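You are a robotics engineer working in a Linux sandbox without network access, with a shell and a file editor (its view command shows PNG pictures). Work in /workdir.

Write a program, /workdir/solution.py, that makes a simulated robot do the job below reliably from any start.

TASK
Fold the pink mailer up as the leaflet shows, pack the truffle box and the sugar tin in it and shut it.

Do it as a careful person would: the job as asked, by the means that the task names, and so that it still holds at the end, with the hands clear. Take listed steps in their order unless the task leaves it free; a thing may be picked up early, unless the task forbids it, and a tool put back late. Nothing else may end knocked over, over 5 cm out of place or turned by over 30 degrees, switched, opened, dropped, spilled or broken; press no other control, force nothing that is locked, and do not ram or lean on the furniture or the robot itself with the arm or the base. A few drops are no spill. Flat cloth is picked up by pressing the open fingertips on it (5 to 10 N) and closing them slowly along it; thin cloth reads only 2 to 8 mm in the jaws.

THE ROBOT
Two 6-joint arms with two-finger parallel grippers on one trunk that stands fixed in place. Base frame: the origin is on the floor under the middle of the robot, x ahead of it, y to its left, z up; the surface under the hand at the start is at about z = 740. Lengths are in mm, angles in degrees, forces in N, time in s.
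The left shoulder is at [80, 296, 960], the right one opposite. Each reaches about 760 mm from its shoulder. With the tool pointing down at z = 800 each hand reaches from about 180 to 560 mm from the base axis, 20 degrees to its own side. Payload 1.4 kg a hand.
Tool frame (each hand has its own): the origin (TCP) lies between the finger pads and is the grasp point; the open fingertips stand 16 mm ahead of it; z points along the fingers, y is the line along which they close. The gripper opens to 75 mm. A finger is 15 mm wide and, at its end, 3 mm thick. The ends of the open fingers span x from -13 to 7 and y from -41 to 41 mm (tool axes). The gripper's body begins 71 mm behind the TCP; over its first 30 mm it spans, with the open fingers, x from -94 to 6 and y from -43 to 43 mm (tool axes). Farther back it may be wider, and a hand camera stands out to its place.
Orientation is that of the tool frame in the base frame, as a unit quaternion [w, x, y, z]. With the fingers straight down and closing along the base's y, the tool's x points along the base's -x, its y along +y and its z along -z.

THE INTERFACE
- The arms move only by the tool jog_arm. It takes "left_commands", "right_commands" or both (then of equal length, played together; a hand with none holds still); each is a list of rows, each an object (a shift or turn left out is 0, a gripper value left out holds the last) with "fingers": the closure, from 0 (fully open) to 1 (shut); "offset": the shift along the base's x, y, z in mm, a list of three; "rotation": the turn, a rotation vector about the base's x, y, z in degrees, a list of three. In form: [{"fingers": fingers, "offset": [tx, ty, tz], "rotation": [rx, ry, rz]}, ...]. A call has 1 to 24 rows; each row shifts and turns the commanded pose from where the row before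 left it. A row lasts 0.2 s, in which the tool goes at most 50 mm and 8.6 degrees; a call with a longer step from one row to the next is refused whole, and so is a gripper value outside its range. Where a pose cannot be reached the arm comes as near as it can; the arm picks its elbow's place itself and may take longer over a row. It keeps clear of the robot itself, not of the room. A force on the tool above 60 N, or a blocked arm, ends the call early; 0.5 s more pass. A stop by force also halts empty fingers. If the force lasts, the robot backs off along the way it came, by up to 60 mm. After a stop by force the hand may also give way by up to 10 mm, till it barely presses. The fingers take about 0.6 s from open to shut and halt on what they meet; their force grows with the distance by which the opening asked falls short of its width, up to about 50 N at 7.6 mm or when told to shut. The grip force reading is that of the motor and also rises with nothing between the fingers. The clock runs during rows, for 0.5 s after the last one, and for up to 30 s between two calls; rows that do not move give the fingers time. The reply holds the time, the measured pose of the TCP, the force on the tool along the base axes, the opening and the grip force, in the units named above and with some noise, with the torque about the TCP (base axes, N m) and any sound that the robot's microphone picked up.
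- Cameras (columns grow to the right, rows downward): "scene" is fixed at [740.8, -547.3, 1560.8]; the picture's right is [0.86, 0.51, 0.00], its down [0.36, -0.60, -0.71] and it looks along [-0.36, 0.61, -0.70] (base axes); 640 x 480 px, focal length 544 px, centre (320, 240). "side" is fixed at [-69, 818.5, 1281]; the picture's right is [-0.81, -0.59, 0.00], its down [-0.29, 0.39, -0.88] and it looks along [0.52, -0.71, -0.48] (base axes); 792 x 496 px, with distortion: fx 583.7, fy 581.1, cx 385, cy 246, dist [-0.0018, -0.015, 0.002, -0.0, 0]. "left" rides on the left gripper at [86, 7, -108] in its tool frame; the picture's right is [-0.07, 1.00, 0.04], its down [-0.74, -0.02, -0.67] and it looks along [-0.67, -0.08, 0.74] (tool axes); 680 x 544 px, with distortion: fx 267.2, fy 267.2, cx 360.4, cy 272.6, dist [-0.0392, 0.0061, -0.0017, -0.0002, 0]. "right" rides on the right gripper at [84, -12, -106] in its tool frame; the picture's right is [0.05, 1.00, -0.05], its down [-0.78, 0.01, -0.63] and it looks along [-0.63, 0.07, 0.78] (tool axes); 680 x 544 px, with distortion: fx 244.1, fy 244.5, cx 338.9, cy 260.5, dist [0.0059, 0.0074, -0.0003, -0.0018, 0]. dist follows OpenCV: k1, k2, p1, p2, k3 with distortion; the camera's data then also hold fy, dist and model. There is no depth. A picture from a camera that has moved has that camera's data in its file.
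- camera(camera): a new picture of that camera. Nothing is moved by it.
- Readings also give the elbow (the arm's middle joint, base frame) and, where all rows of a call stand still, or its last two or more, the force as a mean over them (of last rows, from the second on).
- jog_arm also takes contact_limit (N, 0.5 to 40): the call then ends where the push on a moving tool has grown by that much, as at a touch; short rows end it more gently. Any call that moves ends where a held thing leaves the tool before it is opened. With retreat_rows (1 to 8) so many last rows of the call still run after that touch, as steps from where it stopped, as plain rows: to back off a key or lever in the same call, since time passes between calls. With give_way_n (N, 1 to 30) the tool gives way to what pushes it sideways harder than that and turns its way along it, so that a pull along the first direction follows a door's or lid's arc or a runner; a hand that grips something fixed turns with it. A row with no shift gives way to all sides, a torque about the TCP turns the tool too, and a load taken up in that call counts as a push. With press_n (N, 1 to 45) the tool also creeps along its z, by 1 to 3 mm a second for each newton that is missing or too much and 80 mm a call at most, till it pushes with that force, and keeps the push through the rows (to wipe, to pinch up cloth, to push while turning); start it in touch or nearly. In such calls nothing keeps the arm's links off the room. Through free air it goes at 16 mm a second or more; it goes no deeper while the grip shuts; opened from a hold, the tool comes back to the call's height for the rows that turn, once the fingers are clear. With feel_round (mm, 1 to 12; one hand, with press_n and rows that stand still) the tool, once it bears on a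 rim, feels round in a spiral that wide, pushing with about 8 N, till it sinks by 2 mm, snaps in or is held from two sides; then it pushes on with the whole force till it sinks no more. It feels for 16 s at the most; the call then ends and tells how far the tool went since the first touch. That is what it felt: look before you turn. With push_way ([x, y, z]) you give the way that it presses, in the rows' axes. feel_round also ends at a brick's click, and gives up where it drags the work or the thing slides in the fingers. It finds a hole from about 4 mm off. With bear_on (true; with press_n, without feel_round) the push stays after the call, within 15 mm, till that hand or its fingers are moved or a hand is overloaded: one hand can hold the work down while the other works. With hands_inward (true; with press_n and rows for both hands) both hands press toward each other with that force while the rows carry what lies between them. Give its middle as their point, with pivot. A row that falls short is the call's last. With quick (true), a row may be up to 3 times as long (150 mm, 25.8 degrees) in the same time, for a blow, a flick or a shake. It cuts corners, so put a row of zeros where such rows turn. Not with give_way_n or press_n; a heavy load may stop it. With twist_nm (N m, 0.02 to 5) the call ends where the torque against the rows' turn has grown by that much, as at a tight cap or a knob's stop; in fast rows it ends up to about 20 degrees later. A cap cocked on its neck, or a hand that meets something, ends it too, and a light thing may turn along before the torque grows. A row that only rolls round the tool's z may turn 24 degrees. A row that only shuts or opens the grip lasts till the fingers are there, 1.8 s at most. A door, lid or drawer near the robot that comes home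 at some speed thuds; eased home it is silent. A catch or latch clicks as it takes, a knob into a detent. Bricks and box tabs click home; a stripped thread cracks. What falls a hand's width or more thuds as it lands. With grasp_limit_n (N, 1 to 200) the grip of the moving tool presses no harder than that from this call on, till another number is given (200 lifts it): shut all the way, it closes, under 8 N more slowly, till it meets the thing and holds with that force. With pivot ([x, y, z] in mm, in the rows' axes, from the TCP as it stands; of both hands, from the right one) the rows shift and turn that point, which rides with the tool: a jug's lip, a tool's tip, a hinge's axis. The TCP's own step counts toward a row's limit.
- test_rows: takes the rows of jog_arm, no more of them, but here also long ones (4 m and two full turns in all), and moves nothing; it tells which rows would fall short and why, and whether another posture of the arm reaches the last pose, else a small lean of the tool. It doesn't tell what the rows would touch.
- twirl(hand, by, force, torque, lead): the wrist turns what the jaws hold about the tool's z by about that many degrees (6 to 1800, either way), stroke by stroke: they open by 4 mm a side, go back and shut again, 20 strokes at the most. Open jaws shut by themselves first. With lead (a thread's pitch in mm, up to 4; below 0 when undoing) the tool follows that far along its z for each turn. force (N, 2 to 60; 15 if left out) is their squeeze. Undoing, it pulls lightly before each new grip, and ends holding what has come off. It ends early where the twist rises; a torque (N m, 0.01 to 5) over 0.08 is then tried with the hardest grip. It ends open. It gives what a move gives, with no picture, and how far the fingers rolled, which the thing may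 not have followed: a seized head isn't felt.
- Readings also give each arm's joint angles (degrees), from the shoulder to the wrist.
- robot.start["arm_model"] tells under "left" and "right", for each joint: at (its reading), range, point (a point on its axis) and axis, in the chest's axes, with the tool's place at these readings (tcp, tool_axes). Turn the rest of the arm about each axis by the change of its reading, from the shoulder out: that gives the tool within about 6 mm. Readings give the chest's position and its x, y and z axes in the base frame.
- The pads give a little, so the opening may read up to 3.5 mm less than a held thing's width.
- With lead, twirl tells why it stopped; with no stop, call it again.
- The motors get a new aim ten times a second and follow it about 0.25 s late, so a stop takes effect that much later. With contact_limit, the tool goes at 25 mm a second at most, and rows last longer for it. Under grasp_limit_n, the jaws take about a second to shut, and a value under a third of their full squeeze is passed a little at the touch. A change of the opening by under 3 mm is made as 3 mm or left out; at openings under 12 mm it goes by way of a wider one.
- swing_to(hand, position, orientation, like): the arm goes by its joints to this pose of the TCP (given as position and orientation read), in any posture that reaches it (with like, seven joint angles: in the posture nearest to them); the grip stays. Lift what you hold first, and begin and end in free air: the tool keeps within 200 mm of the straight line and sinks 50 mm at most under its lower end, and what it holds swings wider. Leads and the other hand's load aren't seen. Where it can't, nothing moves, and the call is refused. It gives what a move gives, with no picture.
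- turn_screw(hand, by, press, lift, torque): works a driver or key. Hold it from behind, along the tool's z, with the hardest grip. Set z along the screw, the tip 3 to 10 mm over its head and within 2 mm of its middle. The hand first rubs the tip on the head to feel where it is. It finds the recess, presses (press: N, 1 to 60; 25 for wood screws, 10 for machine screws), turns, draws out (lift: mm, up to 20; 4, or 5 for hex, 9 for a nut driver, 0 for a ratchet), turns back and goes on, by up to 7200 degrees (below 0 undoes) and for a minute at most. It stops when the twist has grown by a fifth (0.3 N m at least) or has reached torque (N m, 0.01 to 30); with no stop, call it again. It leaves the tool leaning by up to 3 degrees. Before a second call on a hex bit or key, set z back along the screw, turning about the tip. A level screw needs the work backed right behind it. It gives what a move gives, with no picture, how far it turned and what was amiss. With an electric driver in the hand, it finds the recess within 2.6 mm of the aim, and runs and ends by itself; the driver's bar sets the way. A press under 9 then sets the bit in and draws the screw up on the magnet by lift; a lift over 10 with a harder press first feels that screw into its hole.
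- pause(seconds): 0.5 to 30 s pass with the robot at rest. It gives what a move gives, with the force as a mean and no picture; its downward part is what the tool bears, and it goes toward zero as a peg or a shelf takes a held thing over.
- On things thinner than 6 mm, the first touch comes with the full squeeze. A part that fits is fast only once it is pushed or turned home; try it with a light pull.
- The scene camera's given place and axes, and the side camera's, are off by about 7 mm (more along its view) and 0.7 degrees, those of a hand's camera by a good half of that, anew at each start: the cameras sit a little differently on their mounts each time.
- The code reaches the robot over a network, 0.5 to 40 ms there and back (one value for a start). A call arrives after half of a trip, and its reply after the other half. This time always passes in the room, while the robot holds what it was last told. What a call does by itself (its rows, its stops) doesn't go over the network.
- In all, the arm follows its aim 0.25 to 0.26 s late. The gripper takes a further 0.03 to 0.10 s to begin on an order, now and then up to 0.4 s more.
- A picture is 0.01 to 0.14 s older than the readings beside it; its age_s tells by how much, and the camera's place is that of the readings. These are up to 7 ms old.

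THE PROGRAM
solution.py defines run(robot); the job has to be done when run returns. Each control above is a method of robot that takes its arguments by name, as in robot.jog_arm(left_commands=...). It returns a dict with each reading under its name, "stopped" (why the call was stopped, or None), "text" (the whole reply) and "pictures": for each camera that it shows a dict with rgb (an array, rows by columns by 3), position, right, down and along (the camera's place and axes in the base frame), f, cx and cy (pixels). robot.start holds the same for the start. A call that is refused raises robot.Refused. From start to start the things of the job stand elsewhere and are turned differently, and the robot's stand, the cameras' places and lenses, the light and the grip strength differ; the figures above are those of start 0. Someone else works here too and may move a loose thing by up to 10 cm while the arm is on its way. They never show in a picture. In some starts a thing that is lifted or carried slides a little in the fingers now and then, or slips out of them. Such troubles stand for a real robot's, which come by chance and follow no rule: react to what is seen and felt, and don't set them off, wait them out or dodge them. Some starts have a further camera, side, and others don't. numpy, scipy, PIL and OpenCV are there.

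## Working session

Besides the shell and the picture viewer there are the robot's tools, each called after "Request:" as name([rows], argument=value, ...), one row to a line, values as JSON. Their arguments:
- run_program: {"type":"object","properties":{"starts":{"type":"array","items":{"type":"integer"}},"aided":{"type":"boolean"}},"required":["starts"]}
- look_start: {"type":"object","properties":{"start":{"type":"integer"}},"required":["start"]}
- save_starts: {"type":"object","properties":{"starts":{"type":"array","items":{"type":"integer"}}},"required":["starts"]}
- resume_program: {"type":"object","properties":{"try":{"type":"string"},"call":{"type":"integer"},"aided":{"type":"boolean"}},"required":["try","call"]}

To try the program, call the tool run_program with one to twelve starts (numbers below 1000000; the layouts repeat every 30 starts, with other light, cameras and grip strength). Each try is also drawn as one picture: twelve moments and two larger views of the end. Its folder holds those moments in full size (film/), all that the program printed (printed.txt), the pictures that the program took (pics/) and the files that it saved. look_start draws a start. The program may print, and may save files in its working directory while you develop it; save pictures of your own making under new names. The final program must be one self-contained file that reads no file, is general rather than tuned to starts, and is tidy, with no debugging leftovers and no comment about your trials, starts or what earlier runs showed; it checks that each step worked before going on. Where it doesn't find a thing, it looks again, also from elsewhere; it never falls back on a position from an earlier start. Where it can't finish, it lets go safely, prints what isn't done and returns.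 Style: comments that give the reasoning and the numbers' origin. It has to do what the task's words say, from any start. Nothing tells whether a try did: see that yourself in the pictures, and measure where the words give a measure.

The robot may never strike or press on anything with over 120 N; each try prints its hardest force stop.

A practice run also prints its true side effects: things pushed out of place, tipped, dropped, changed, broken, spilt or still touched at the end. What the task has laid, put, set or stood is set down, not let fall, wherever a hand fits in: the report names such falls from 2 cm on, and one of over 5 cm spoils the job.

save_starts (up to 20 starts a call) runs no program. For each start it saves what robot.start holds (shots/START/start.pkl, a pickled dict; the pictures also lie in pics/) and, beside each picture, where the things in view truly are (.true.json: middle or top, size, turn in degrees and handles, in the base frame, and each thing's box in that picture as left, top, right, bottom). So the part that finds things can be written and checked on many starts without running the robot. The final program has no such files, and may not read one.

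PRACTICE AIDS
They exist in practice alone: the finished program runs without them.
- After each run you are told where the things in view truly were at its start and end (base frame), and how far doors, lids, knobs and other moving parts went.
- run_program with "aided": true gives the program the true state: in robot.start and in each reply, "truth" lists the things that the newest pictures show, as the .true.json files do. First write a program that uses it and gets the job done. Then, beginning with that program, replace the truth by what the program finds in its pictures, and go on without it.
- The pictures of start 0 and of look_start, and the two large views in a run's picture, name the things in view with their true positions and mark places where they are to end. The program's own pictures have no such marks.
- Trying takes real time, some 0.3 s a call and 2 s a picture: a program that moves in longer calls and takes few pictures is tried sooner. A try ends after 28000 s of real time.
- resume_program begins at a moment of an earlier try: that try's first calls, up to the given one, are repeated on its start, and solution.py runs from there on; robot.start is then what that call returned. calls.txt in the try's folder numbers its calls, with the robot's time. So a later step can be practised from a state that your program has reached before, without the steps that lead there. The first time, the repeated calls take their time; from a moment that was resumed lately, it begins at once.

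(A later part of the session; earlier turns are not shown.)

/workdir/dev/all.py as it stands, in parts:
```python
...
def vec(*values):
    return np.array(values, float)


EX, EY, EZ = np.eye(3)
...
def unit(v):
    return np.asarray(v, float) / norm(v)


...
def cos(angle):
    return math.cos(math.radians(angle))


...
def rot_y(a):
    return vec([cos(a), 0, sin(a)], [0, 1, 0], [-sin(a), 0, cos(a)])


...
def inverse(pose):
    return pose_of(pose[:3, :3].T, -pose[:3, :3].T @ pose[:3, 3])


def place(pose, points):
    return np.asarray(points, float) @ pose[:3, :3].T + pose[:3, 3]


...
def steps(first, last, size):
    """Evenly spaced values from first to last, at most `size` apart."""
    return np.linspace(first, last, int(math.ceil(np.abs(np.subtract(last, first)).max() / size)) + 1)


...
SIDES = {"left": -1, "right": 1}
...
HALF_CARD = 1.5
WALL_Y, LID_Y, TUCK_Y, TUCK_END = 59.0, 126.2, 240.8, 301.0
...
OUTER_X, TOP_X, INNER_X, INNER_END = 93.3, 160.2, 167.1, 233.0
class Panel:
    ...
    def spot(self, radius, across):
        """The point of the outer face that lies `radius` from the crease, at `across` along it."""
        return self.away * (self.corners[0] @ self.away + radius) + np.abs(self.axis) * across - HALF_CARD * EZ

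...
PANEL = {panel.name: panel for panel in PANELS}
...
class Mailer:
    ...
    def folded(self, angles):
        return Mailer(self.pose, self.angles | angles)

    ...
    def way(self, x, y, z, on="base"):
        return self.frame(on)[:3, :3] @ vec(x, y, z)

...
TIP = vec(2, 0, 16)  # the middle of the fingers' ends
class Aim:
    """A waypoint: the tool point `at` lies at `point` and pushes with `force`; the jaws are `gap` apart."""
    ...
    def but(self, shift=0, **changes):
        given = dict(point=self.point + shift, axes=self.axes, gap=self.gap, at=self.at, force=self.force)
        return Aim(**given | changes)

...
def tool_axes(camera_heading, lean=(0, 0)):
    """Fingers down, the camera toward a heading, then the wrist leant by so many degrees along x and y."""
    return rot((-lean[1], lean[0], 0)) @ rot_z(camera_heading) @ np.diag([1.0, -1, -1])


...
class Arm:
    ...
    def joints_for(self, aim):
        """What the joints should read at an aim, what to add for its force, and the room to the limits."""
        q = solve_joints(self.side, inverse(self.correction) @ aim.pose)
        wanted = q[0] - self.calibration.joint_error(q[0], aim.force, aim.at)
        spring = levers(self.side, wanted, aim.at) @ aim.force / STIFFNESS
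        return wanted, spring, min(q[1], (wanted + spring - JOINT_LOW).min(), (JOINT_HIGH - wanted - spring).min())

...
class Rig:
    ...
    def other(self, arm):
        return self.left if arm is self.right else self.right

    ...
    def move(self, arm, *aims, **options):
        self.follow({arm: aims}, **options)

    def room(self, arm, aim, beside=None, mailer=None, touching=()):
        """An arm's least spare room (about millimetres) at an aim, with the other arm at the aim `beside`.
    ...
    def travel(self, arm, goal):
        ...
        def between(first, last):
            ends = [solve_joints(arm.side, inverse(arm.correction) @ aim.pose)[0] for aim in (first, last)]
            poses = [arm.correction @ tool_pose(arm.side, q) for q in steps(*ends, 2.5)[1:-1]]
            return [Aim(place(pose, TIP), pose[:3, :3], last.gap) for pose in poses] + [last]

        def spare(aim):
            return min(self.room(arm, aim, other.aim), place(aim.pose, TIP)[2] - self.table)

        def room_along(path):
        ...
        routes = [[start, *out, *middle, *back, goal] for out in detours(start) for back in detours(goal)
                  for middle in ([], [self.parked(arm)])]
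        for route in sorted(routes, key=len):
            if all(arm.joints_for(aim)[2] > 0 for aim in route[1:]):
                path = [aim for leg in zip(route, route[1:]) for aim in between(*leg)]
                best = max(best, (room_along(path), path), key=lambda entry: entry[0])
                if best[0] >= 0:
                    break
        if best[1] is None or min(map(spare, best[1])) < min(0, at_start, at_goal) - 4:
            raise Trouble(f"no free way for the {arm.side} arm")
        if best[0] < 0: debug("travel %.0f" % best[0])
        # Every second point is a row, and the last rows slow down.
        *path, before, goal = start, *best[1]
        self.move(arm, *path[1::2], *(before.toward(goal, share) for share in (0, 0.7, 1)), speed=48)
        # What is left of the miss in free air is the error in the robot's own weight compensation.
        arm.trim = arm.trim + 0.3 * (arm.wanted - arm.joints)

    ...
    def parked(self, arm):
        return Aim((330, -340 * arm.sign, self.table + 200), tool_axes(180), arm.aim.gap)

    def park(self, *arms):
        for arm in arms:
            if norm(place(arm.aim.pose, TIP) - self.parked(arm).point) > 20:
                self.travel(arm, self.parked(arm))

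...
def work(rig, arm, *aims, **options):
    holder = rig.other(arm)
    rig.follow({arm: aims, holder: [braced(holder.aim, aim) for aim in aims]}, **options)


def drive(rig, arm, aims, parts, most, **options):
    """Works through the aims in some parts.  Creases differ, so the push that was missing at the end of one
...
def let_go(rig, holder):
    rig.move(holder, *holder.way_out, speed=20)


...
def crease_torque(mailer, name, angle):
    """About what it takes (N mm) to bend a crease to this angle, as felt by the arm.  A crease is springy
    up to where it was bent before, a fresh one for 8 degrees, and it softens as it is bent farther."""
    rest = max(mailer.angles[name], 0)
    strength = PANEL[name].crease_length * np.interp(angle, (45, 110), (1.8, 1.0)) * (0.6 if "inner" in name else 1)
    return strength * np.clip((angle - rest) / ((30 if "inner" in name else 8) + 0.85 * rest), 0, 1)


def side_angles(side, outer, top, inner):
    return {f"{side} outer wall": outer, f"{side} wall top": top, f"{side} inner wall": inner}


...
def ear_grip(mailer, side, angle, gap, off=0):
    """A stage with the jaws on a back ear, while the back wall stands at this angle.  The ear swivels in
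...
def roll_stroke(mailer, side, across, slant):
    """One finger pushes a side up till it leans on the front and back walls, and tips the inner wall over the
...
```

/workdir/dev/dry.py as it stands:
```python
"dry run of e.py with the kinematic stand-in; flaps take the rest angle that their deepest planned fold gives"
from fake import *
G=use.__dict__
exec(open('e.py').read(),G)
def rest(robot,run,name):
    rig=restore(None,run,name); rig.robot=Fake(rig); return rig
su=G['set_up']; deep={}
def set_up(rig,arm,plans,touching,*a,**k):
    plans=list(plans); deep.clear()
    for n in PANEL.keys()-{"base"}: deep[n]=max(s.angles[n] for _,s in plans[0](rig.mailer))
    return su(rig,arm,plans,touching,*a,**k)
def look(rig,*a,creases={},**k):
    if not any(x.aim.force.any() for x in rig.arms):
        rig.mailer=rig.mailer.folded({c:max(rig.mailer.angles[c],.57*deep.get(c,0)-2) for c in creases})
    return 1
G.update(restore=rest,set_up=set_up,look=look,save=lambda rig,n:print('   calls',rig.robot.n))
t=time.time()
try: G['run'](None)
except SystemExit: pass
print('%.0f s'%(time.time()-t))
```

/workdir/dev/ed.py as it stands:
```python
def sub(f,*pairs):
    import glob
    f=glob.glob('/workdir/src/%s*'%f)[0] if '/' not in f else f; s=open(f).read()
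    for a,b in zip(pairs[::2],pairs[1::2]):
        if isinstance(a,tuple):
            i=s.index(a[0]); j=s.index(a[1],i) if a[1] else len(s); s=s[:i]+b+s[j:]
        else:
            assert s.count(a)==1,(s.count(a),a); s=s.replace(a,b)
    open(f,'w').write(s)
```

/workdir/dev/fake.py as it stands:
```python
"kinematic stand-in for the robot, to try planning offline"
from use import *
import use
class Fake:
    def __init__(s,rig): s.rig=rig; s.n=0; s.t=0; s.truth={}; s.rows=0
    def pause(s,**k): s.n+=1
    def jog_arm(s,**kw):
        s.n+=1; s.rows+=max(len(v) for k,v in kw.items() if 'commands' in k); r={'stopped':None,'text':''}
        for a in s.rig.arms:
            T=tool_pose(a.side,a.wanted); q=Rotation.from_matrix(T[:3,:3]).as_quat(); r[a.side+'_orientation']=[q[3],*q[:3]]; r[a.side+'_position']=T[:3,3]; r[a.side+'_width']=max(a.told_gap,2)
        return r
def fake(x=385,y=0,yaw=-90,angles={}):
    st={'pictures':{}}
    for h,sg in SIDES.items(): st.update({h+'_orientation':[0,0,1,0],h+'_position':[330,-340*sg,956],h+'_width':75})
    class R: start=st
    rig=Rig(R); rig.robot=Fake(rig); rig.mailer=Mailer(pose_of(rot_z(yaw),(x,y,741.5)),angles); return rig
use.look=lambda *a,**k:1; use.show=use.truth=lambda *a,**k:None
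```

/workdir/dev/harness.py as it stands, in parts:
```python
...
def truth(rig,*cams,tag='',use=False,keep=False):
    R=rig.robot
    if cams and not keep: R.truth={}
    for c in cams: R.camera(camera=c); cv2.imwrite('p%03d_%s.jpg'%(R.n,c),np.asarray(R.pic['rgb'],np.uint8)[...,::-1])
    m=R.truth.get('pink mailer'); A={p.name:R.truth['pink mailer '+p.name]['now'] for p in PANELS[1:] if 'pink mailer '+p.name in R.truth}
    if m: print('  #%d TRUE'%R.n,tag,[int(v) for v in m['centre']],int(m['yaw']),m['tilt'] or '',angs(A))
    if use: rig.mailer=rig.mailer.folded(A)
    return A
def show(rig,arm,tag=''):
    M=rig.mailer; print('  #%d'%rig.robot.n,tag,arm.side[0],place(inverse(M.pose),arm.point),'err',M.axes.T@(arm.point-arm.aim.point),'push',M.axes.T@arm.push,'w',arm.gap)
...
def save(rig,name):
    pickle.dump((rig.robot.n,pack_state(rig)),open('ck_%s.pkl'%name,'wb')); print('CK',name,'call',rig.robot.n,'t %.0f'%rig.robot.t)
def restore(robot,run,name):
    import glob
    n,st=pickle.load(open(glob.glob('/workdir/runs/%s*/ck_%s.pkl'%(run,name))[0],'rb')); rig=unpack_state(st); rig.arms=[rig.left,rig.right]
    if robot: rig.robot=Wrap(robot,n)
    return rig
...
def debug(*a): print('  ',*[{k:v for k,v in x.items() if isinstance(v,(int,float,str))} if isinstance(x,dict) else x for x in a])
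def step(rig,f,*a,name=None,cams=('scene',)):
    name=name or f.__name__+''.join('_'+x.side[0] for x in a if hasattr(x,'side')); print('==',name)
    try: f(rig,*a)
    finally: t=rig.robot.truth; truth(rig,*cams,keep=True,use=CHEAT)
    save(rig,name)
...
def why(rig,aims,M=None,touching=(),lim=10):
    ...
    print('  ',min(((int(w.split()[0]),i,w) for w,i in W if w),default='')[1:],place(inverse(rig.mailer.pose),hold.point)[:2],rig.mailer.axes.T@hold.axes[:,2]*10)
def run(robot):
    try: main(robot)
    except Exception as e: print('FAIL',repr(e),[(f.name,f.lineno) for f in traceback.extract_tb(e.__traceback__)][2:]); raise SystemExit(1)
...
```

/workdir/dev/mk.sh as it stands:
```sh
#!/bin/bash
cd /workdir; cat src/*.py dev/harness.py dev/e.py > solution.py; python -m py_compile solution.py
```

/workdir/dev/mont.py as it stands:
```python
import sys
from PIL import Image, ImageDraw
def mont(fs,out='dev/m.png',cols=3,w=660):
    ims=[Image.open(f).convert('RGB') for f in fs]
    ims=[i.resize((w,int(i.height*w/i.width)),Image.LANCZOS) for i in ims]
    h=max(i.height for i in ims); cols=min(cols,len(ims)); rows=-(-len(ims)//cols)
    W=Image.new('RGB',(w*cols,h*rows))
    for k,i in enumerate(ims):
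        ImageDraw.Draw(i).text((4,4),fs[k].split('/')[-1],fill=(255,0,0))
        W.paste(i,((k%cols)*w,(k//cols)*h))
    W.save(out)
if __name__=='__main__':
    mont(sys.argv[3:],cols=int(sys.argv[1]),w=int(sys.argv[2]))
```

Request:
resume_program(try="038_start21", call=129, aided=true)

```text
start 21: the program crashed; ended at 296 s after 22 calls; force stops 0; side effects: none; picture: runs/041_start21/film.png
truly, at the start (base frame, mm): pink mailer middle [382.0, 38.0, 747.0], turned -86.0 degrees; truffle box middle [544.0, 301.0, 755.0], turned 23.0 degrees; pink mailer inside top [386.0, 38.0, 748.0], turned -86.0 degrees; sugar tin middle [346.0, -356.0, 754.0], turned 160.0 degrees; pink mailer right front ear middle [300.0, -85.0, 747.0], turned to -0.0 degrees (shut 90.0, open 0.0); pink mailer right wall top middle [394.0, -126.0, 746.0], turned to 0.0 degrees (shut 90.0, open 0.0); pink mailer right outer wall middle [392.0, -89.0, 747.0], turned to -0.0 degrees (shut 90.0, open 0.0); pink mailer right inner wall middle [397.0, -162.0, 746.0], turned to 0.0 degrees (shut 90.0, open 0.0); copper post middle [259.0, 445.0, 776.0], turned 49.0 degrees; copper post middle [250.0, 502.0, 776.0], turned -23.0 degrees; copper post middle [292.0, 380.0, 776.0], turned -50.0 degrees; pink mailer front wall middle [290.0, 30.0, 747.0], turned to 0.0 degrees (shut 90.0, open 0.0); copper post middle [254.0, 605.0, 776.0], turned -49.0 degrees; pink mailer right back ear middle [482.0, -71.0, 747.0], turned to -0.0 degrees (shut 90.0, open 0.0); pink mailer back wall middle [474.0, 45.0, 747.0], turned to 0.0 degrees (shut 90.0, open 0.0); napkin holder middle [477.0, 493.0, 760.0], turned -79.0 degrees
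truly, at the end (base frame, mm): pink mailer middle [384.0, 37.0, 747.0], turned -84.0 degrees; truffle box middle [544.0, 301.0, 755.0], turned 23.0 degrees; pink mailer inside top [388.0, 37.0, 748.0], turned -84.0 degrees; sugar tin middle [346.0, -356.0, 754.0], turned 160.0 degrees; pink mailer front wall middle [320.0, 30.0, 779.0], turned to 80.1 degrees (shut 90.0, open 0.0); pink mailer left back ear middle [449.0, 133.0, 785.0], turned to 90.6 degrees (shut 90.0, open 0.0); pink mailer back wall middle [472.0, 46.0, 763.0], turned to 29.4 degrees (shut 90.0, open 0.0); pink mailer right back ear middle [467.0, -44.0, 785.0], turned to 92.6 degrees (shut 90.0, open 0.0); pink mailer left outer wall middle [371.0, 163.0, 747.0], turned to 0.0 degrees (shut 90.0, open 0.0); pink mailer right front ear middle [332.0, -86.0, 778.0], turned to -1.3 degrees (shut 90.0, open 0.0); pink mailer right outer wall middle [397.0, -90.0, 747.0], turned to 0.0 degrees (shut 90.0, open 0.0); pink mailer left front ear middle [307.0, 145.0, 778.0], turned to -1.3 degrees (shut 90.0, open 0.0); pink mailer left wall top middle [367.0, 200.0, 747.0], turned to -0.0 degrees (shut 90.0, open 0.0); pink mailer left lid wing middle [540.0, 160.0, 807.0], turned to 0.0 degrees (shut 90.0, open 0.0); pink mailer left inner wall middle [363.0, 236.0, 747.0], turned to -0.0 degrees (shut 90.0, open 0.0); pink mailer lid middle [551.0, 54.0, 807.0], turned to -0.6 degrees (shut 90.0, open 0.0)
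truly, parts that move: pink mailer right front ear turns from 90 (shut) to 0 (open) degrees: -0 at the start, -1.3 to -0 on the way, -1.3 at the end; pink mailer right wall top turns from 90 (shut) to 0 (open) degrees: 0 at the start, 0 to 0 on the way, -0 at the end; pink mailer right outer wall turns from 90 (shut) to 0 (open) degrees: -0 at the start, -0 to -0 on the way, 0 at the end; pink mailer right inner wall turns from 90 (shut) to 0 (open) degrees: 0 at the start, 0 to 0 on the way, -0 at the end; pink mailer front wall turns from 90 (shut) to 0 (open) degrees: 0 at the start, 0 to 80.1 on the way, 80.1 at the end; pink mailer right back ear turns from 90 (shut) to 0 (open) degrees: -0 at the start, -0 to 92.7 on the way, 92.6 at the end; pink mailer back wall turns from 90 (shut) to 0 (open) degrees: 0 at the start, 0 to 65.1 on the way, 29.4 at the end; pink mailer left back ear turns from 90 (shut) to 0 (open) degrees: 93.2 at the start, 89.8 to 93.2 on the way, 90.6 at the end
== crease_back_wall_l
   {'side': 'left', 'last': 80} [0. 0.] [-6.4  0.6 -7.7]
  #134 look lr 0.86 [381.   40.2] -83.1  corr [-0.5  0.1  1.4] [ 0.6 -0.  -0.7]
  #134 TRUE  [384, 37, 746] -84  fw=80 rfe=-1 rbe=93
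  #138  l [-87.7  70.5  48.1] err [ 1.7  4.6 -2.6] push [ -0.6 -10.2   3.4] w 2.5
  #139 TRUE  [384, 37, 746] -84  fw=80 bw=16 rfe=-1 rbe=93
  #140  l [-87.4  49.5  48.8] err [2.6 8.7 1. ] push [-0.1 -9.7 -5.6] w 2.5
  #141 TRUE  [384, 37, 746] -84  fw=80 bw=38 rfe=-1 rbe=93
  #142  l [-86.8  26.5  38.8] err [3.2 6.3 5.6] push [  0.5  -3.6 -12.1] w 2.5
  #143 TRUE  [384, 37, 746] -84  fw=80 bw=63 rfe=-1 rbe=93
  #144  l [-86.8  24.8  37.6] err [3.2 4.6 4.3] push [  0.3  -4.5 -12.2] w 2.5
  #145 TRUE  [384, 37, 746] -84  fw=80 bw=65 rfe=-1 rbe=93
  #150 look lr 0.85 [380.4  39.3] -83.0 bw=29 corr [-0.4 -0.2  0.2] [ 0.5  0.3 -1.1]
  #150 TRUE  [384, 37, 747] -84  fw=80 bw=29 rfe=-1 rbe=93
  #151 TRUE  [384, 37, 747] -84  fw=80 bw=29 rfe=-1 rbe=93
CK crease_back_wall_l call 151 t 295
FAIL AssertionError() []
```

```bash
cd /workdir/dev
cat > t.py <<'E'
from ed import sub
sub('i_',('def ear_grip','def roll_stroke'),'''def ear_grip(mailer, side, angle, gap, off=0):
    """A stage with the jaws on a back ear, while the back wall stands at this angle.  For the first half
    of the way the ear swivels in the grip; then the hand turns with it, away from the lid."""
    ear = f"{side} back ear"
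    state = mailer.folded({"back wall": angle, ear: np.interp(angle, (10, 45), (mailer.angles[ear], 90))})
    axes = mailer.axes @ tool_axes(-90, (0, -max(0, angle - 48)))
    point = state.point(*PANEL[ear].spot(42, 88) + HALF_CARD * EZ, on=ear)
    return Aim(point - off * axes[:, 2], axes, gap, PAD), state


def pull_stroke(mailer, side):
    """Pulls the back wall half way up by an ear.  The lid's weight and the swivelling add 250 N mm."""
    first, stages = max(mailer.angles["back wall"], 0), []
    for angle in steps(first, 48, 4):
        aim, state = ear_grip(mailer, side, angle, 0)
        lever = np.cross(mailer.way(1, 0, 0), aim.point - mailer.point(0, WALL_Y, 0))
        stages.append((aim.but(force=lever / (lever @ lever) * (crease_torque(mailer, "back wall", angle) + 250)), state))
    return [ear_grip(mailer, side, first, 36, 45), ear_grip(mailer, side, first, 36), *stages]


def raise_back_wall(rig, arm):
    """Leaves the hand pushing a back ear down on the base.  That holds the back wall upright, and the tray too."""
    ear = f"{arm.side} back ear"
    start, astride, *aims = set_up(rig, arm, [partial(pull_stroke, side=arm.side)], [ear])
    rig.move(arm, start, astride, speed=15)
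    rig.move(arm, astride.but(gap=0), rest=5, grasp_limit_n=16)
    drive(rig, arm, aims, 2, 4)
    work(rig, arm, aims[-1].but(force=-10 * EZ), grasp_limit_n=200)
    rig.mailer = rig.mailer.folded({"back wall": 48, ear: 90})
    let_go(rig, rig.other(arm))
    rig.park(rig.other(arm))
    show(rig, arm); truth(rig, "scene")
    rig.move(arm, *(ear_grip(rig.mailer, arm.side, angle, 0)[0].but(force=-15 * EZ) for angle in steps(48, 90, 6)))
    show(rig, arm)
    rig.mailer = rig.mailer.folded({"back wall": 90})


''')
sub('e_','''TIP = vec(2, 0, 16)  # the middle of the fingers' ends
''','''TIP = vec(2, 0, 16)  # the middle of the fingers' ends
PAD = vec(1, 0, 8)  # where shut jaws bear on card
''')
E
python t.py; cat > e.py <<'E'
CHEAT=True; VERBOSE=False
QUIET='lfe lbe'.split()
def main(robot):
    global CHUNK
    rig=restore(robot,'038_start21','crease_back_ear_r'); L,R=rig.arms
    step(rig,crease_front_ear,R); step(rig,crease_side,R); step(rig,raise_side,R); CHUNK=99; step(rig,raise_back_wall,L)
    assert rig.mailer.angles['back wall']>80
    CHUNK=3; step(rig,roll_side,R)
E
python dry.py; ./mk.sh
```

```text
== crease_front_ear_r
   {'name': 'right front ear', 'last': 150, 'radius': 40, 'across': -100, 'slant': 15, 'camera_side': -1} [-130.    0.] [ 4.5 -1.2 -8.8]
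   calls 10
== crease_side_r
   {'name': 'right inner wall', 'last': 95, 'across': 0, 'pitch': 0} [-45.   0.] [ 1.7  1.9 -9.7]
   calls 22
== raise_side_r
   {'side': 'right', 'last': 88, 'lean': 25, 'slant': 10} [-45.   0.] [ 5.9  2.6 -7.7]
   calls 35
== raise_back_wall_l
   room 3
   ('0', '3 r rfe h(90,-116)') [0. 0.] [-3.   3.6 -8.8]
   {'side': 'left'} [0. 0.] [-3.   3.6 -8.8]
FAIL Trouble('no free way for the right arm') [('step', 69), ('raise_back_wall', 1257), ('park', 818), ('travel', 796)]
2 s
```

```bash
cd /workdir/dev; cat > t.py <<'E'
from ed import sub
sub('e_','''        if best[1] is None or min(map''','''        if best[0] < 0: explain_travel(self, arm, best, at_start, at_goal)
        if best[1] is None or min(map''','''        if best[0] < 0: debug("travel %.0f" % best[0])
''','')
sub('./harness.py','def run(robot):','''def explain_travel(rig,arm,best,a,b):
    if best[1] is None: return print('   travel: none',a,b)
    o=rig.other(arm); r=[rig.room(arm,x,o.aim) for x in best[1]]; i=int(np.argmin(r))
    print('   travel %s %.0f ends %.0f %.0f at %d/%d'%(arm.side[0],best[0],a,b,i,len(r)),why(rig,{arm:best[1][i],o:o.aim},None,(),max(r[i]+3,3)))
def run(robot):''')
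E
python t.py; python dry.py | tail -4
```

```text
   {'side': 'left'} [0. 0.] [-3.   3.6 -8.8]
   travel r -24 ends 15 30 at 3/34 -5 arms f(-82,-58) h(39,-120); -3 l lbe f(2,-4)
FAIL Trouble('no free way for the right arm') [('step', 69), ('raise_back_wall', 1257), ('park', 818), ('travel', 797)]
3 s
```

```bash
cd /workdir/dev; cat > t.py <<'E'
from ed import sub
sub('e_',('        def room_along(path)','        if best[0] < 0: explain'),'''        def room_along(path, at_first, at_last, worst=-np.inf):
            # Near its ends a path can have no more room than they have.
            least = np.inf
            for k in sorted(range(len(path) - 1), key=lambda k: abs(k - len(path) / 2)):
                least = min(least, spare(path[k]) - min(30, at_first - 2 + 2 * k, at_last + 2 * (len(path) - k - 3)))
                if least < worst:
                    break
            return least

        def exits(aim):
            ways = [-aim.axes[:, 2], *itertools.product((-1, 0, 1), (-1, 0, 1), (0.4, 1.5))]
            ends = [end for end in (aim.but(90 * unit(way)) for way in ways) if arm.joints_for(end)[2] > 0]
            ends.sort(key=lambda end: -room_along([*between(aim, end), end], spare(aim), np.inf))
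            return [[], *([end] for end in ends[:4]), *([end, end.but(80 * EZ)] for end in ends[:1])]

        def routes():
            yield start, goal
            ways = itertools.product(exits(start), ([], [self.parked(arm)]), exits(goal))
            yield from sorted(([start, *out, *middle, *back[::-1], goal] for out, middle, back in ways), key=len)

        at_start, at_goal, best = spare(start), spare(goal), (-np.inf, None)
        for route in routes():
            if all(arm.joints_for(aim)[2] > 0 for aim in route[1:]):
                path = [aim for leg in zip(route, route[1:]) for aim in between(*leg)]
                best = max(best, (room_along(path, at_start, at_goal, best[0]), path), key=lambda entry: entry[0])
                if best[0] >= 0:
                    break
''')
E
python t.py; python dry.py | tail -8; ./mk.sh
```

```text
   room 3
   ('0', '3 r rfe h(90,-116)') [0. 0.] [-3.   3.6 -8.8]
   {'side': 'left'} [0. 0.] [-3.   3.6 -8.8]
   calls 46
== roll_side_r
   {'side': 'right', 'across': 0, 'slant': 32} [-90.  17.] [ 0.   6.7 -7.4]
   calls 57
4 s
```

Request:
resume_program(try="038_start21", call=129, aided=true)

```text
start 21: the program ran to its end; ended at 408 s after 93 calls; force stops 0; side effects: gift left back ear is still touched; picture: runs/042_start21/film.png
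truly, at the start (base frame, mm): pink mailer middle [382.0, 38.0, 747.0], turned -86.0 degrees; truffle box middle [544.0, 301.0, 755.0], turned 23.0 degrees; pink mailer inside top [386.0, 38.0, 748.0], turned -86.0 degrees; sugar tin middle [346.0, -356.0, 754.0], turned 160.0 degrees; pink mailer right front ear middle [300.0, -85.0, 747.0], turned to -0.0 degrees (shut 90.0, open 0.0); pink mailer right wall top middle [394.0, -126.0, 746.0], turned to 0.0 degrees (shut 90.0, open 0.0); pink mailer right outer wall middle [392.0, -89.0, 747.0], turned to -0.0 degrees (shut 90.0, open 0.0); pink mailer right inner wall middle [397.0, -162.0, 746.0], turned to 0.0 degrees (shut 90.0, open 0.0); copper post middle [259.0, 445.0, 776.0], turned 49.0 degrees; copper post middle [250.0, 502.0, 776.0], turned -23.0 degrees; copper post middle [292.0, 380.0, 776.0], turned -50.0 degrees; pink mailer front wall middle [290.0, 30.0, 747.0], turned to 0.0 degrees (shut 90.0, open 0.0); copper post middle [254.0, 605.0, 776.0], turned -49.0 degrees; pink mailer right back ear middle [482.0, -71.0, 747.0], turned to -0.0 degrees (shut 90.0, open 0.0); pink mailer back wall middle [474.0, 45.0, 747.0], turned to 0.0 degrees (shut 90.0, open 0.0); napkin holder middle [477.0, 493.0, 760.0], turned -79.0 degrees
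truly, at the end (base frame, mm): pink mailer middle [384.0, 37.0, 746.0], turned -84.0 degrees; truffle box middle [544.0, 301.0, 755.0], turned 23.0 degrees; pink mailer inside top [388.0, 37.0, 748.0], turned -84.0 degrees; sugar tin middle [346.0, -356.0, 754.0], turned 160.0 degrees; pink mailer left back ear middle [406.0, 130.0, 778.0], turned to 88.6 degrees (shut 90.0, open 0.0); pink mailer left outer wall middle [371.0, 163.0, 747.0], turned to 0.0 degrees (shut 90.0, open 0.0); pink mailer right wall top middle [394.0, -55.0, 817.0], turned to 29.9 degrees (shut 90.0, open 0.0); pink mailer right front ear middle [356.0, -57.0, 783.0], turned to 89.6 degrees (shut 90.0, open 0.0); pink mailer right inner wall middle [391.0, -21.0, 813.0], turned to 71.9 degrees (shut 90.0, open 0.0); pink mailer left front ear middle [307.0, 145.0, 778.0], turned to -1.3 degrees (shut 90.0, open 0.0); pink mailer left wall top middle [367.0, 199.0, 747.0], turned to 0.1 degrees (shut 90.0, open 0.0); pink mailer right outer wall middle [394.0, -56.0, 780.0], turned to 89.9 degrees (shut 90.0, open 0.0); pink mailer right back ear middle [426.0, -49.0, 778.0], turned to 90.1 degrees (shut 90.0, open 0.0); pink mailer back wall middle [442.0, 43.0, 780.0], turned to 91.4 degrees (shut 90.0, open 0.0); pink mailer right lid wing middle [454.0, -63.0, 871.0], turned to -2.2 degrees (shut 90.0, open 0.0); pink mailer left lid wing middle [430.0, 149.0, 871.0], turned to -0.3 degrees (shut 90.0, open 0.0)
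truly, parts that move: pink mailer right front ear turns from 90 (shut) to 0 (open) degrees: -0 at the start, -1.5 to 149.4 on the way, 89.6 at the end; pink mailer right wall top turns from 90 (shut) to 0 (open) degrees: 0 at the start, 0 to 55.1 on the way, 29.9 at the end; pink mailer right outer wall turns from 90 (shut) to 0 (open) degrees: -0 at the start, -0 to 90.5 on the way, 89.9 at the end; pink mailer right inner wall turns from 90 (shut) to 0 (open) degrees: 0 at the start, 0 to 130.6 on the way, 71.9 at the end; pink mailer front wall turns from 90 (shut) to 0 (open) degrees: 0 at the start, 0 to 80.5 on the way, 80.4 at the end; pink mailer right back ear turns from 90 (shut) to 0 (open) degrees: -0 at the start, -0 to 92.7 on the way, 90.1 at the end; pink mailer back wall turns from 90 (shut) to 0 (open) degrees: 0 at the start, 0 to 92.3 on the way, 91.4 at the end; pink mailer left back ear turns from 90 (shut) to 0 (open) degrees: 93.2 at the start, 88.6 to 93.2 on the way, 88.6 at the end

  #188 TRUE  [384, 36, 746] -84  fw=80 bw=27 rfe=88 rbe=93 row=50
  #189  l [-87.4  41.9  48.4] err [ 2.6 -5.3 -1.3] push [ -0.9 -10.3  -1.1] w 2.8
  #190 TRUE  [384, 36, 746] -84  fw=80 bw=53 rfe=88 rbe=93 row=50
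  #191  l [-87.5  41.5  48.2] err [ 2.5 -5.7 -1.5] push [ -0.9 -10.2  -0.9] w 2.6
  #192 TRUE  [384, 36, 746] -84  fw=80 bw=53 rfe=88 rbe=93 row=50
  #195  l [-91.9  36.5  48.3] err [ -1.9 -10.7  -1.3] push [-0.3 -0.3 -7.9] w 2.6
  #196 TRUE  [384, 36, 747] -84  fw=80 bw=53 tf=-1 rfe=88 rbe=93
  #197  l [-88.5  11.1  23.6] err [ 1.5 -5.9 -5.4] push [ -0.8  -0.2 -13.2] w 2.8
  #198 TRUE  [384, 36, 747] -84  fw=80 bw=92 l=-1 tf=-1 rfe=88 rbe=93 row=50
CK raise_back_wall_l call 198 t 389
== roll_side_r
   {'side': 'right', 'across': 0, 'slant': 32} [-90.  17.] [ 0.   6.7 -7.4]
  #201  r [133.6   1.   98.5] err [-0.3  1.   0.1] push [-0.1  0.   0.3] w 60.0
  #202 TRUE  [384, 36, 746] -84  bw=92 rfe=88 rbe=93 row=52 rwt=4 riw=50
  #203  r [ 97.1   1.8 104.1] err [-0.4  1.8  1. ] push [-0.4 -0.4  0.4] w 60.0
  #204 TRUE  [384, 36, 747] -84  bw=92 rfe=88 rbe=93 row=70 rwt=5 riw=55 rlw=-2
  #205  r [66.5  1.8 95.3] err [3.6 1.8 0.4] push [-1.9  0.  -0.8] w 60.0
  #206 TRUE  [384, 36, 747] -84  bw=92 rfe=88 rbe=93 row=80 rwt=8 riw=69 rlw=-3
  #207  r [51.3  2.7 80.7] err [3.  2.7 2.6] push [-2.3  0.7 -2.8] w 55.0
  #208 TRUE  [384, 36, 746] -84  bw=92 l=-3 rfe=88 rbe=93 row=84 rwt=10 riw=83 rlw=-3
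  #209  r [51.9  3.3 63.5] err [4.  3.3 4.2] push [-1.7  1.2 -4.2] w 50.0
  #210 TRUE  [384, 36, 746] -84  fw=80 bw=92 rfe=88 rbe=93 row=86 rwt=11 riw=100 rlw=-3
  #211  r [57.1  5.6 50.6] err [2.  5.6 8.9] push [-2.3  1.8 -5.2] w 40.2
  #212 TRUE  [384, 36, 746] -84  fw=80 bw=92 rfe=89 rbe=93 row=89 rwt=11 riw=116 rlw=-3
  #213  r [69.6  7.  41.7] err [ 0.9  7.  13.4] push [-2.6  2.7 -7.5] w 24.7
  #214 TRUE  [384, 36, 746] -84  fw=80 bw=91 rfe=90 rbe=93 row=90 rwt=18 riw=131 rlw=-2
  #215  r [89.9  6.8 39.3] err [ 0.   6.8 17.4] push [-2.   4.1 -9.9] w 9.4
  #216 TRUE  [384, 36, 746] -84  bw=91 rfe=90 rbe=90 row=90 rwt=50 riw=126 rlw=-2
  #217  r [90.6  6.9 38.6] err [ 0.7  6.9 16.7] push [-2.   3.9 -9.5] w 8.3
  #218 TRUE  [384, 36, 746] -84  bw=91 rfe=90 rbe=90 row=90 rwt=55 riw=124 rlw=-2
  #219  r [ 89.8 -39.4  85.4] err [-0.1  0.4 -0.1] push [-0.  -0.2  0.1] w 34.2
  #220 TRUE  [384, 37, 746] -84  bw=91 rfe=90 rbe=90 row=90 rwt=30 riw=72 rlw=-2
  #222 TRUE  [384, 37, 746] -84  bw=91 rfe=90 rbe=90 row=90 rwt=30 riw=72 rlw=-2
CK roll_side_r call 222 t 408
```

```bash
cd /workdir/dev
cat > e.py <<'E'
CHEAT=True; VERBOSE=False
QUIET='lfe lbe rfe rbe rlw bw'.split()
def main(robot):
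    global CHUNK
    rig=restore(robot,'042_start21','roll_side_r'); L,R=rig.arms; M=rig.mailer
    ax=M.axes@rot_y(8)@tool_axes(-90,(0,-32))
    a=Aim(M.point(86,0,74),ax,0,(6,0,16))
    def rep(): show(rig,R); truth(rig,'right')
    rig.move(R,R.aim.but(30*EZ),a.but(30*EZ),a.but(3*EZ),speed=15); rep()
    for f in(6,12,18,24):
        work(rig,R,a.but(force=M.way(-0.1*f,0,-f)),speed=10); rep()
    rig.robot.pause(seconds=6); rep()
    work(rig,R,a,a.but(30*EZ)); rep()
    rig.mailer=M.folded(truth(rig,'right','scene'))
    save(rig,'pressed')
    st=[x for x,s in roll_stroke(rig.mailer,'right',0,32)]
    st=[x.but(force=x.force-5*EZ) if 3<i<len(st)-3 else x for i,x in enumerate(st)]
    CHUNK=3; work(rig,R,st[1].but(25*EZ),*st[1:],speed=16)
    truth(rig,'right','scene')
E
./mk.sh
```

```text
(no output)
```

Request:
resume_program(try="042_start21", call=222, aided=true)

```text
start 21: the program ran to its end; ended at 436 s after 36 calls; force stops 0; side effects: gift left back ear is still touched; picture: runs/043_start21/film.png
truly, at the start (base frame, mm): pink mailer middle [382.0, 38.0, 747.0], turned -86.0 degrees; truffle box middle [544.0, 301.0, 755.0], turned 23.0 degrees; pink mailer inside top [386.0, 38.0, 748.0], turned -86.0 degrees; sugar tin middle [346.0, -356.0, 754.0], turned 160.0 degrees; pink mailer right front ear middle [300.0, -85.0, 747.0], turned to -0.0 degrees (shut 90.0, open 0.0); pink mailer right wall top middle [394.0, -126.0, 746.0], turned to 0.0 degrees (shut 90.0, open 0.0); pink mailer right outer wall middle [392.0, -89.0, 747.0], turned to -0.0 degrees (shut 90.0, open 0.0); pink mailer right inner wall middle [397.0, -162.0, 746.0], turned to 0.0 degrees (shut 90.0, open 0.0); copper post middle [259.0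, 445.0, 776.0], turned 49.0 degrees; copper post middle [250.0, 502.0, 776.0], turned -23.0 degrees; copper post middle [292.0, 380.0, 776.0], turned -50.0 degrees; pink mailer front wall middle [290.0, 30.0, 747.0], turned to 0.0 degrees (shut 90.0, open 0.0); copper post middle [254.0, 605.0, 776.0], turned -49.0 degrees; pink mailer right back ear middle [482.0, -71.0, 747.0], turned to -0.0 degrees (shut 90.0, open 0.0); pink mailer back wall middle [474.0, 45.0, 747.0], turned to 0.0 degrees (shut 90.0, open 0.0); napkin holder middle [477.0, 493.0, 760.0], turned -79.0 degrees
truly, at the end (base frame, mm): pink mailer middle [387.0, 35.0, 746.0], turned -81.0 degrees; truffle box middle [544.0, 301.0, 755.0], turned 23.0 degrees; pink mailer inside top [391.0, 35.0, 748.0], turned -81.0 degrees; sugar tin middle [346.0, -356.0, 754.0], turned 160.0 degrees; pink mailer left back ear middle [404.0, 130.0, 778.0], turned to 86.2 degrees (shut 90.0, open 0.0); pink mailer left outer wall middle [368.0, 160.0, 747.0], turned to 0.1 degrees (shut 90.0, open 0.0); pink mailer right front ear middle [361.0, -60.0, 783.0], turned to 90.1 degrees (shut 90.0, open 0.0); pink mailer left wall top middle [362.0, 197.0, 747.0], turned to 0.1 degrees (shut 90.0, open 0.0); pink mailer left front ear middle [304.0, 140.0, 778.0], turned to -1.3 degrees (shut 90.0, open 0.0); pink mailer right inner wall middle [406.0, -90.0, 772.0], turned to 129.8 degrees (shut 90.0, open 0.0); pink mailer back wall middle [444.0, 43.0, 780.0], turned to 92.3 degrees (shut 90.0, open 0.0); pink mailer right back ear middle [431.0, -49.0, 778.0], turned to 90.1 degrees (shut 90.0, open 0.0); pink mailer right outer wall middle [405.0, -88.0, 759.0], turned to 22.6 degrees (shut 90.0, open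 0.0); pink mailer left inner wall middle [357.0, 233.0, 747.0], turned to -0.0 degrees (shut 90.0, open 0.0); pink mailer front wall middle [322.0, 25.0, 779.0], turned to 78.4 degrees (shut 90.0, open 0.0); pink mailer left lid wing middle [425.0, 149.0, 871.0], turned to -0.3 degrees (shut 90.0, open 0.0)
truly, parts that move: pink mailer right front ear turns from 90 (shut) to 0 (open) degrees: -0 at the start, -1.5 to 149.4 on the way, 90.1 at the end; pink mailer right wall top turns from 90 (shut) to 0 (open) degrees: 0 at the start, 0 to 55.1 on the way, 42.3 at the end; pink mailer right outer wall turns from 90 (shut) to 0 (open) degrees: -0 at the start, -0 to 90.5 on the way, 22.6 at the end; pink mailer right inner wall turns from 90 (shut) to 0 (open) degrees: 0 at the start, 0 to 137.5 on the way, 129.8 at the end; pink mailer front wall turns from 90 (shut) to 0 (open) degrees: 0 at the start, 0 to 81.4 on the way, 78.4 at the end; pink mailer right back ear turns from 90 (shut) to 0 (open) degrees: -0 at the start, -0 to 92.7 on the way, 90.1 at the end; pink mailer back wall turns from 90 (shut) to 0 (open) degrees: 0 at the start, 0 to 92.3 on the way, 92.3 at the end; pink mailer left back ear turns from 90 (shut) to 0 (open) degrees: 93.2 at the start, 86.2 to 93.2 on the way, 86.2 at the end
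  #223  r [86.3 -0.1 76.8] err [ 0.3 -0.1 -0.2] push [ 0.2 -0.3  0.4] w 0.0
  #224 TRUE  [384, 37, 746] -84  row=90 rwt=28 riw=72
  #225  r [85.7 -1.1 75.1] err [-0.3 -1.1  1.1] push [-0.8  0.6 -7. ] w 0.0
  #226 TRUE  [384, 37, 746] -84  row=90 rwt=29 riw=72
  #227  r [84.6  0.2 75.8] err [-1.4  0.2  1.8] push [ -1.3   0.4 -12.9] w 0.0
  #228 TRUE  [384, 37, 746] -84  row=89 rwt=34 riw=75
  #229  r [ 72.2 -13.8  58.9] err [-13.8 -13.8 -15.1] push [ 2.9 -2.1 -9.4] w 0.0
  #230 TRUE  [384, 37, 746] -84  fw=81 row=88 rwt=23 riw=114
  #231  r [ 71.8 -26.5  44.6] err [-14.2 -26.5 -29.4] push [ 4.6 -3.7 -8.6] w 0.0
  #232 TRUE  [384, 36, 746] -84  fw=81 row=90 rwt=35 riw=119
  #233  r [ 71.8 -26.5  44.6] err [-14.2 -26.5 -29.4] push [ 4.6 -3.7 -8.6] w 0.0
  #234 TRUE  [384, 36, 746] -84  fw=81 row=89 rwt=38 riw=117
  #235  r [ 83.9  -0.9 104.6] err [-2.1 -0.9  0.6] push [ 0.3 -0.1  0.1] w 0.0
  #236 TRUE  [386, 35, 746] -82  l=-1 row=52 rwt=26 riw=72
  #238 TRUE  [386, 35, 746] -82  l=-1 row=52 rwt=26 riw=72
CK pressed call 238 t 423
  #239  r [100.1  -1.7  81.6] err [ 0.3 -1.7 -1.5] push [-0.1  0.1 -0.3] w 0.0
  #240 TRUE  [386, 35, 746] -82  row=52 rwt=26 riw=76
  #241  r [85.4 -7.5 74.6] err [ 9.5 -7.5 -7. ] push [-1.9  0.7 -5.5] w 21.8
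  #242 TRUE  [386, 35, 746] -82  row=49 rwt=30 riw=88
  #243  r [75.8 -5.6 69.3] err [22.3 -5.6 -3.9] push [ -6.    2.6 -10.5] w 44.6
  #244 TRUE  [386, 36, 746] -82  row=40 rwt=34 riw=86
  #245  r [ 74.1 -12.4  36.6] err [ 25.8 -12.4 -20.4] push [-2.5 -0.8 -1.7] w 47.0
  #246 TRUE  [386, 36, 746] -82  fw=81 row=20 rwt=42 riw=121
  #247  r [ 73.  -15.8  23.4] err [ 17.1 -15.8 -17.1] push [-1.1 -0.2 -1.6] w 39.2
  #248 TRUE  [386, 36, 746] -82  fw=80 row=21 rwt=44 riw=133
  #249  r [ 82.  -15.4  14.3] err [ 12.8 -15.4 -13.7] push [-0.8  0.5 -2.6] w 25.9
  #250 TRUE  [386, 36, 746] -82  fw=80 row=18 rwt=44 riw=138
  #251  r [ 93.2 -12.6  12.2] err [  3.3 -12.6  -9.7] push [ 0.7  0.7 -2.3] w 2.2
  #252 TRUE  [387, 35, 747] -81  fw=80 row=28 rwt=42 riw=137
  #253  r [ 92.4 -13.2  12.2] err [  2.5 -13.2  -9.7] push [ 0.7  0.8 -2.6] w 2.2
  #254 TRUE  [387, 35, 747] -81  fw=80 row=28 rwt=42 riw=137
  #255  r [ 89.9 -39.7  85.2] err [ 0.  -0.  -0.3] push [-0.1  0.  -0.1] w 34.0
  #256 TRUE  [387, 35, 746] -81  fw=78 row=23 riw=130
  #258 TRUE  [387, 35, 746] -81  fw=78 row=23 riw=130
```

```bash
cd /workdir/dev; cat > t.py <<'E'
from ed import sub
sub('i_',('def roll_stroke',None),'''def roll_stroke(mailer, side, across, slant):
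    """One finger pushes a side up till it leans on the front and back walls, and tips the inner wall over the
    ears.  With the other finger behind the outer wall it then rolls the inner wall down."""
    parent, top, name = side_angles(side, 0, 0, 0)
    sign, first, bent = SIDES[side], mailer.angles[parent], mailer.angles[top] + mailer.angles[name]

    def stage(outer, fold, off=(0, 0)):
        at_top = np.interp(fold, (bent, 150, 180), (mailer.angles[top], 45, 75))
        state = mailer.folded(side_angles(side, outer, at_top, fold - at_top))
        radius, lean = np.interp(fold, (60, 120), (44, 48)), np.interp(outer + fold, (90, 200, 270), (25, 15, 0))
        point = state.point(*PANEL[name].spot(radius + off[0], across) - off[1] * EZ, on=name)
        behind = OUTER_X + HALF_CARD + np.interp(fold, (70, 105), (10, 2))
        gap = (behind - sign * place(inverse(mailer.pose), point)[0]) / cos(lean) if fold > 75 else 60
        push = crease_torque(mailer, name, fold) / radius * np.interp(fold, (100, 140), (1, 0))
        drag = crease_torque(mailer, parent, outer) / 100 * np.interp(fold, (80, 110), (1, 0))
        force = state.way(*(push * EZ + drag * PANEL[name].away), on=name) - np.interp(fold, (80, 140), (0, 6)) * EZ
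        return Aim(point, mailer.axes @ rot_y(sign * lean) @ tool_axes(-90, (0, -slant)), gap, (6, sign * gap / 2, 16), force), state

    return [stage(first, bent, (50, 18)), stage(first, bent, (0, 18)),
            *(stage(*angles) for angles in steps((first, bent), (90, max(bent, 70)), 6)),
            *(stage(90, fold) for fold in steps(max(bent, 70) + 8, 180, 8))]


def roll_side(rig, arm):
    walls = side_angles(arm.side, 90, 90, 90)
    plans = (partial(roll_stroke, side=arm.side, across=across, slant=slant) for across in (20, 14) for slant in (45, 42))
    aims = set_up(rig, arm, plans, [*walls, f"{arm.side} front ear", f"{arm.side} back ear"])
    work(rig, arm, *aims, speed=16)
    rig.mailer = rig.mailer.folded(walls)
''')
E
python t.py; cat > e.py <<'E'
CHEAT=True; VERBOSE=False
QUIET='lfe lbe rfe rbe'.split()
def main(robot):
    global CHUNK
    rig=restore(robot,'042_start21','raise_back_wall_l'); L,R=rig.arms
    def rep(): show(rig,R); truth(rig,'right')
    CHUNK=8; step(rig,roll_side,R)
    a=R.aim; M=rig.mailer
    for f,dz in((9,8),(13,12),(17,12),(21,12)):
        b=a.but(-dz*EZ,force=-f*EZ); print(why(rig,{R:b},None,list(PANEL),3))
        work(rig,R,b,speed=10); rep()
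    work(rig,R,b.but(point=place(b.pose,TIP),at=TIP,gap=0),rest=2); rep()
    truth(rig,'left','scene')
E
python dry.py; ./mk.sh
```

```text
== roll_side_r
   room 5
   ('0', '-6 l lbe f(1,-14); -0 l own [-36  26 141  -6  20 -34]') [-90.  17.] [ 0.   6.7 -7.4]
   {'side': 'right', 'across': 14, 'slant': 42} [-90.  17.] [ 0.   6.7 -7.4]
   calls 4
-1 r rwt h(-6,-68); -1 r row h(-6,-68); -1 r rfe h(-6,-68)
-5 r rwt h(-6,-68); -5 r row h(-6,-68); -4 r riw h(-6,-68)
-5 r rwt h(-6,-68); -5 r row h(-6,-68); -4 r riw h(-6,-68)
-5 r rwt h(-6,-68); -5 r row h(-6,-68); -4 r riw h(-6,-68)
0 s
```

Request:
resume_program(try="042_start21", call=198, aided=true)

```text
start 21: the program crashed; ended at 406 s after 18 calls; force stops 1, the hardest at 85 N; side effects: gift left back ear is still touched; gift right inner is still touched; picture: runs/044_start21/film.png
truly, at the start (base frame, mm): pink mailer middle [382.0, 38.0, 747.0], turned -86.0 degrees; truffle box middle [544.0, 301.0, 755.0], turned 23.0 degrees; pink mailer inside top [386.0, 38.0, 748.0], turned -86.0 degrees; sugar tin middle [346.0, -356.0, 754.0], turned 160.0 degrees; pink mailer right front ear middle [300.0, -85.0, 747.0], turned to -0.0 degrees (shut 90.0, open 0.0); pink mailer right wall top middle [394.0, -126.0, 746.0], turned to 0.0 degrees (shut 90.0, open 0.0); pink mailer right outer wall middle [392.0, -89.0, 747.0], turned to -0.0 degrees (shut 90.0, open 0.0); pink mailer right inner wall middle [397.0, -162.0, 746.0], turned to 0.0 degrees (shut 90.0, open 0.0); copper post middle [259.0, 445.0, 776.0], turned 49.0 degrees; copper post middle [250.0, 502.0, 776.0], turned -23.0 degrees; copper post middle [292.0, 380.0, 776.0], turned -50.0 degrees; pink mailer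 front wall middle [290.0, 30.0, 747.0], turned to 0.0 degrees (shut 90.0, open 0.0); copper post middle [254.0, 605.0, 776.0], turned -49.0 degrees; pink mailer right back ear middle [482.0, -71.0, 747.0], turned to -0.0 degrees (shut 90.0, open 0.0); pink mailer back wall middle [474.0, 45.0, 747.0], turned to 0.0 degrees (shut 90.0, open 0.0); napkin holder middle [477.0, 493.0, 760.0], turned -79.0 degrees
truly, at the end (base frame, mm): pink mailer middle [399.0, 28.0, 751.0], turned -79.0 degrees; truffle box middle [544.0, 301.0, 755.0], turned 23.0 degrees; pink mailer inside top [403.0, 29.0, 753.0], turned -79.0 degrees; sugar tin middle [346.0, -356.0, 754.0], turned 160.0 degrees; pink mailer left back ear middle [411.0, 126.0, 783.0], turned to 84.1 degrees (shut 90.0, open 0.0); pink mailer right inner wall middle [410.0, -40.0, 801.0], turned to 107.3 degrees (shut 90.0, open 0.0); pink mailer left outer wall middle [374.0, 153.0, 750.0], turned to 1.2 degrees (shut 90.0, open 0.0); pink mailer right outer wall middle [415.0, -64.0, 787.0], turned to 88.0 degrees (shut 90.0, open 0.0); pink mailer right back ear middle [446.0, -54.0, 787.0], turned to 89.6 degrees (shut 90.0, open 0.0); pink mailer right wall top middle [413.0, -63.0, 823.0], turned to 33.7 degrees (shut 90.0, open 0.0); pink mailer right front ear middle [377.0, -67.0, 787.0], turned to 89.1 degrees (shut 90.0, open 0.0); pink mailer back wall middle [455.0, 40.0, 788.0], turned to 90.1 degrees (shut 90.0, open 0.0); pink mailer left wall top middle [367.0, 189.0, 750.0], turned to 0.1 degrees (shut 90.0, open 0.0); pink mailer left front ear middle [311.0, 130.0, 777.0], turned to -1.3 degrees (shut 90.0, open 0.0); pink mailer front wall middle [334.0, 16.0, 781.0], turned to 80.9 degrees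 (shut 90.0, open 0.0); pink mailer left inner wall middle [360.0, 224.0, 750.0], turned to -0.0 degrees (shut 90.0, open 0.0)
truly, parts that move: pink mailer right front ear turns from 90 (shut) to 0 (open) degrees: -0 at the start, -1.5 to 149.4 on the way, 89.1 at the end; pink mailer right wall top turns from 90 (shut) to 0 (open) degrees: 0 at the start, 0 to 33.8 on the way, 33.7 at the end; pink mailer right outer wall turns from 90 (shut) to 0 (open) degrees: -0 at the start, -0 to 90.3 on the way, 88 at the end; pink mailer right inner wall turns from 90 (shut) to 0 (open) degrees: 0 at the start, 0 to 107.3 on the way, 107.3 at the end; pink mailer front wall turns from 90 (shut) to 0 (open) degrees: 0 at the start, 0 to 80.9 on the way, 80.9 at the end; pink mailer right back ear turns from 90 (shut) to 0 (open) degrees: -0 at the start, -0 to 92.7 on the way, 89.6 at the end; pink mailer back wall turns from 90 (shut) to 0 (open) degrees: 0 at the start, 0 to 92.3 on the way, 90.1 at the end; pink mailer left back ear turns from 90 (shut) to 0 (open) degrees: 93.2 at the start, 84.1 to 93.2 on the way, 84.1 at the end
== roll_side_r
   room 5
   ('0', '-6 l lbe f(1,-14); -0 l own [-36  26 141  -6  20 -34]') [-90.  17.] [ 0.   6.7 -7.4]
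   {'side': 'right', 'across': 14, 'slant': 42} [-90.  17.] [ 0.   6.7 -7.4]
  #201  r [ 69.2  17.2 104.9] err [-3.1  3.2  4.6] push [-0.5 -0.4 -0.2] w 60.0
  #202 TRUE  [384, 36, 747] -84  bw=92 row=73 rwt=7 riw=66 rlw=-3
  #203  r [51.7 49.3 85.5] err [ 5.2 35.3 33.3] push [ -5.5   1.9 -12.1] w 52.1
  #204 TRUE  [385, 36, 746] -83  bw=92 l=-3 row=81 rwt=10 riw=78 rlw=-3
  #205  r [84.2 53.9 73.7] err [-1.  39.9 53. ] push [ -5.6   8.7 -24.1] w 11.9
  #206 TRUE  [386, 36, 747] -83  bw=92 l=-4 row=87 rwt=12 riw=88 rlw=-3
  #207 TRUE  [386, 36, 747] -83  bw=92 l=-4 row=87 rwt=12 riw=88 rlw=-3
CK roll_side_r call 207 t 401
-7 r riw h(-6,-68); -7 r rwt h(-6,-68); -1 r rfe h(-6,-68)
  #208  r [85.3 53.9 69.8] err [ 0.1 39.9 57.1] push [ -6.1  11.3 -29.4] w 11.9
  #209 TRUE  [386, 36, 747] -82  bw=92 l=-4 row=87 rwt=12 riw=88 rlw=-3
-11 r riw h(-6,-68); -10 r rwt h(-6,-68); -4 r rfe h(-6,-68)
  #210  r [84.6 52.4 68.8] err [-0.6 38.4 60.1] push [ -6.5  14.5 -36.5] w 11.9
  #211 TRUE  [386, 36, 747] -82  bw=92 l=-4 row=87 rwt=12 riw=89 rlw=-3
-11 r riw h(-6,-68); -10 r rwt h(-6,-68); -4 r rfe h(-6,-68)
  #212  r [86.7 54.8 69.9] err [ 1.6 40.8 61.3] push [ -6.6  14.9 -40.7] w 11.9
  #213 TRUE  [386, 36, 747] -82  bw=92 l=-3 row=87 rwt=12 riw=91 rlw=-3
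-11 r riw h(-6,-68); -10 r rwt h(-6,-68); -4 r rfe h(-6,-68)
  #214  r [86.3 56.  71.4] err [ 1.2 42.  62.7] push [ -6.5  15.4 -44.7] w 12.0
  #215 TRUE  [386, 36, 747] -82  bw=92 l=-3 row=87 rwt=12 riw=91 rlw=-3
FAIL Trouble('a move ended early: stopped in row 3 (right hand): the force on the tool passed its limit at 85 N (the readings are from after the stop); the commanded pose is now the measured one') [('work', 1415), ('work', 1027), ('follow', 739)]
```

```bash
cd /workdir/runs/044_start21; ls film; python ../../dev/mont.py 2 640 p207_scene.jpg p204_right.jpg 2>&1 | tail -1; sed -i "s#out='dev/m.png'#out='/workdir/dev/m.png'#" ../../dev/mont.py;  python ../../dev/mont.py 2 640 p207_scene.jpg p204_right.jpg
```

```text
00_258s.png
01_272s.png
02_287s.png
03_303s.png
04_320s.png
05_338s.png
06_338s.png
07_359s.png
08_379s.png
09_389s.png
10_401s.png
11_406s.png
FileNotFoundError: [Errno 2] No such file or directory: 'dev/m.png'
```

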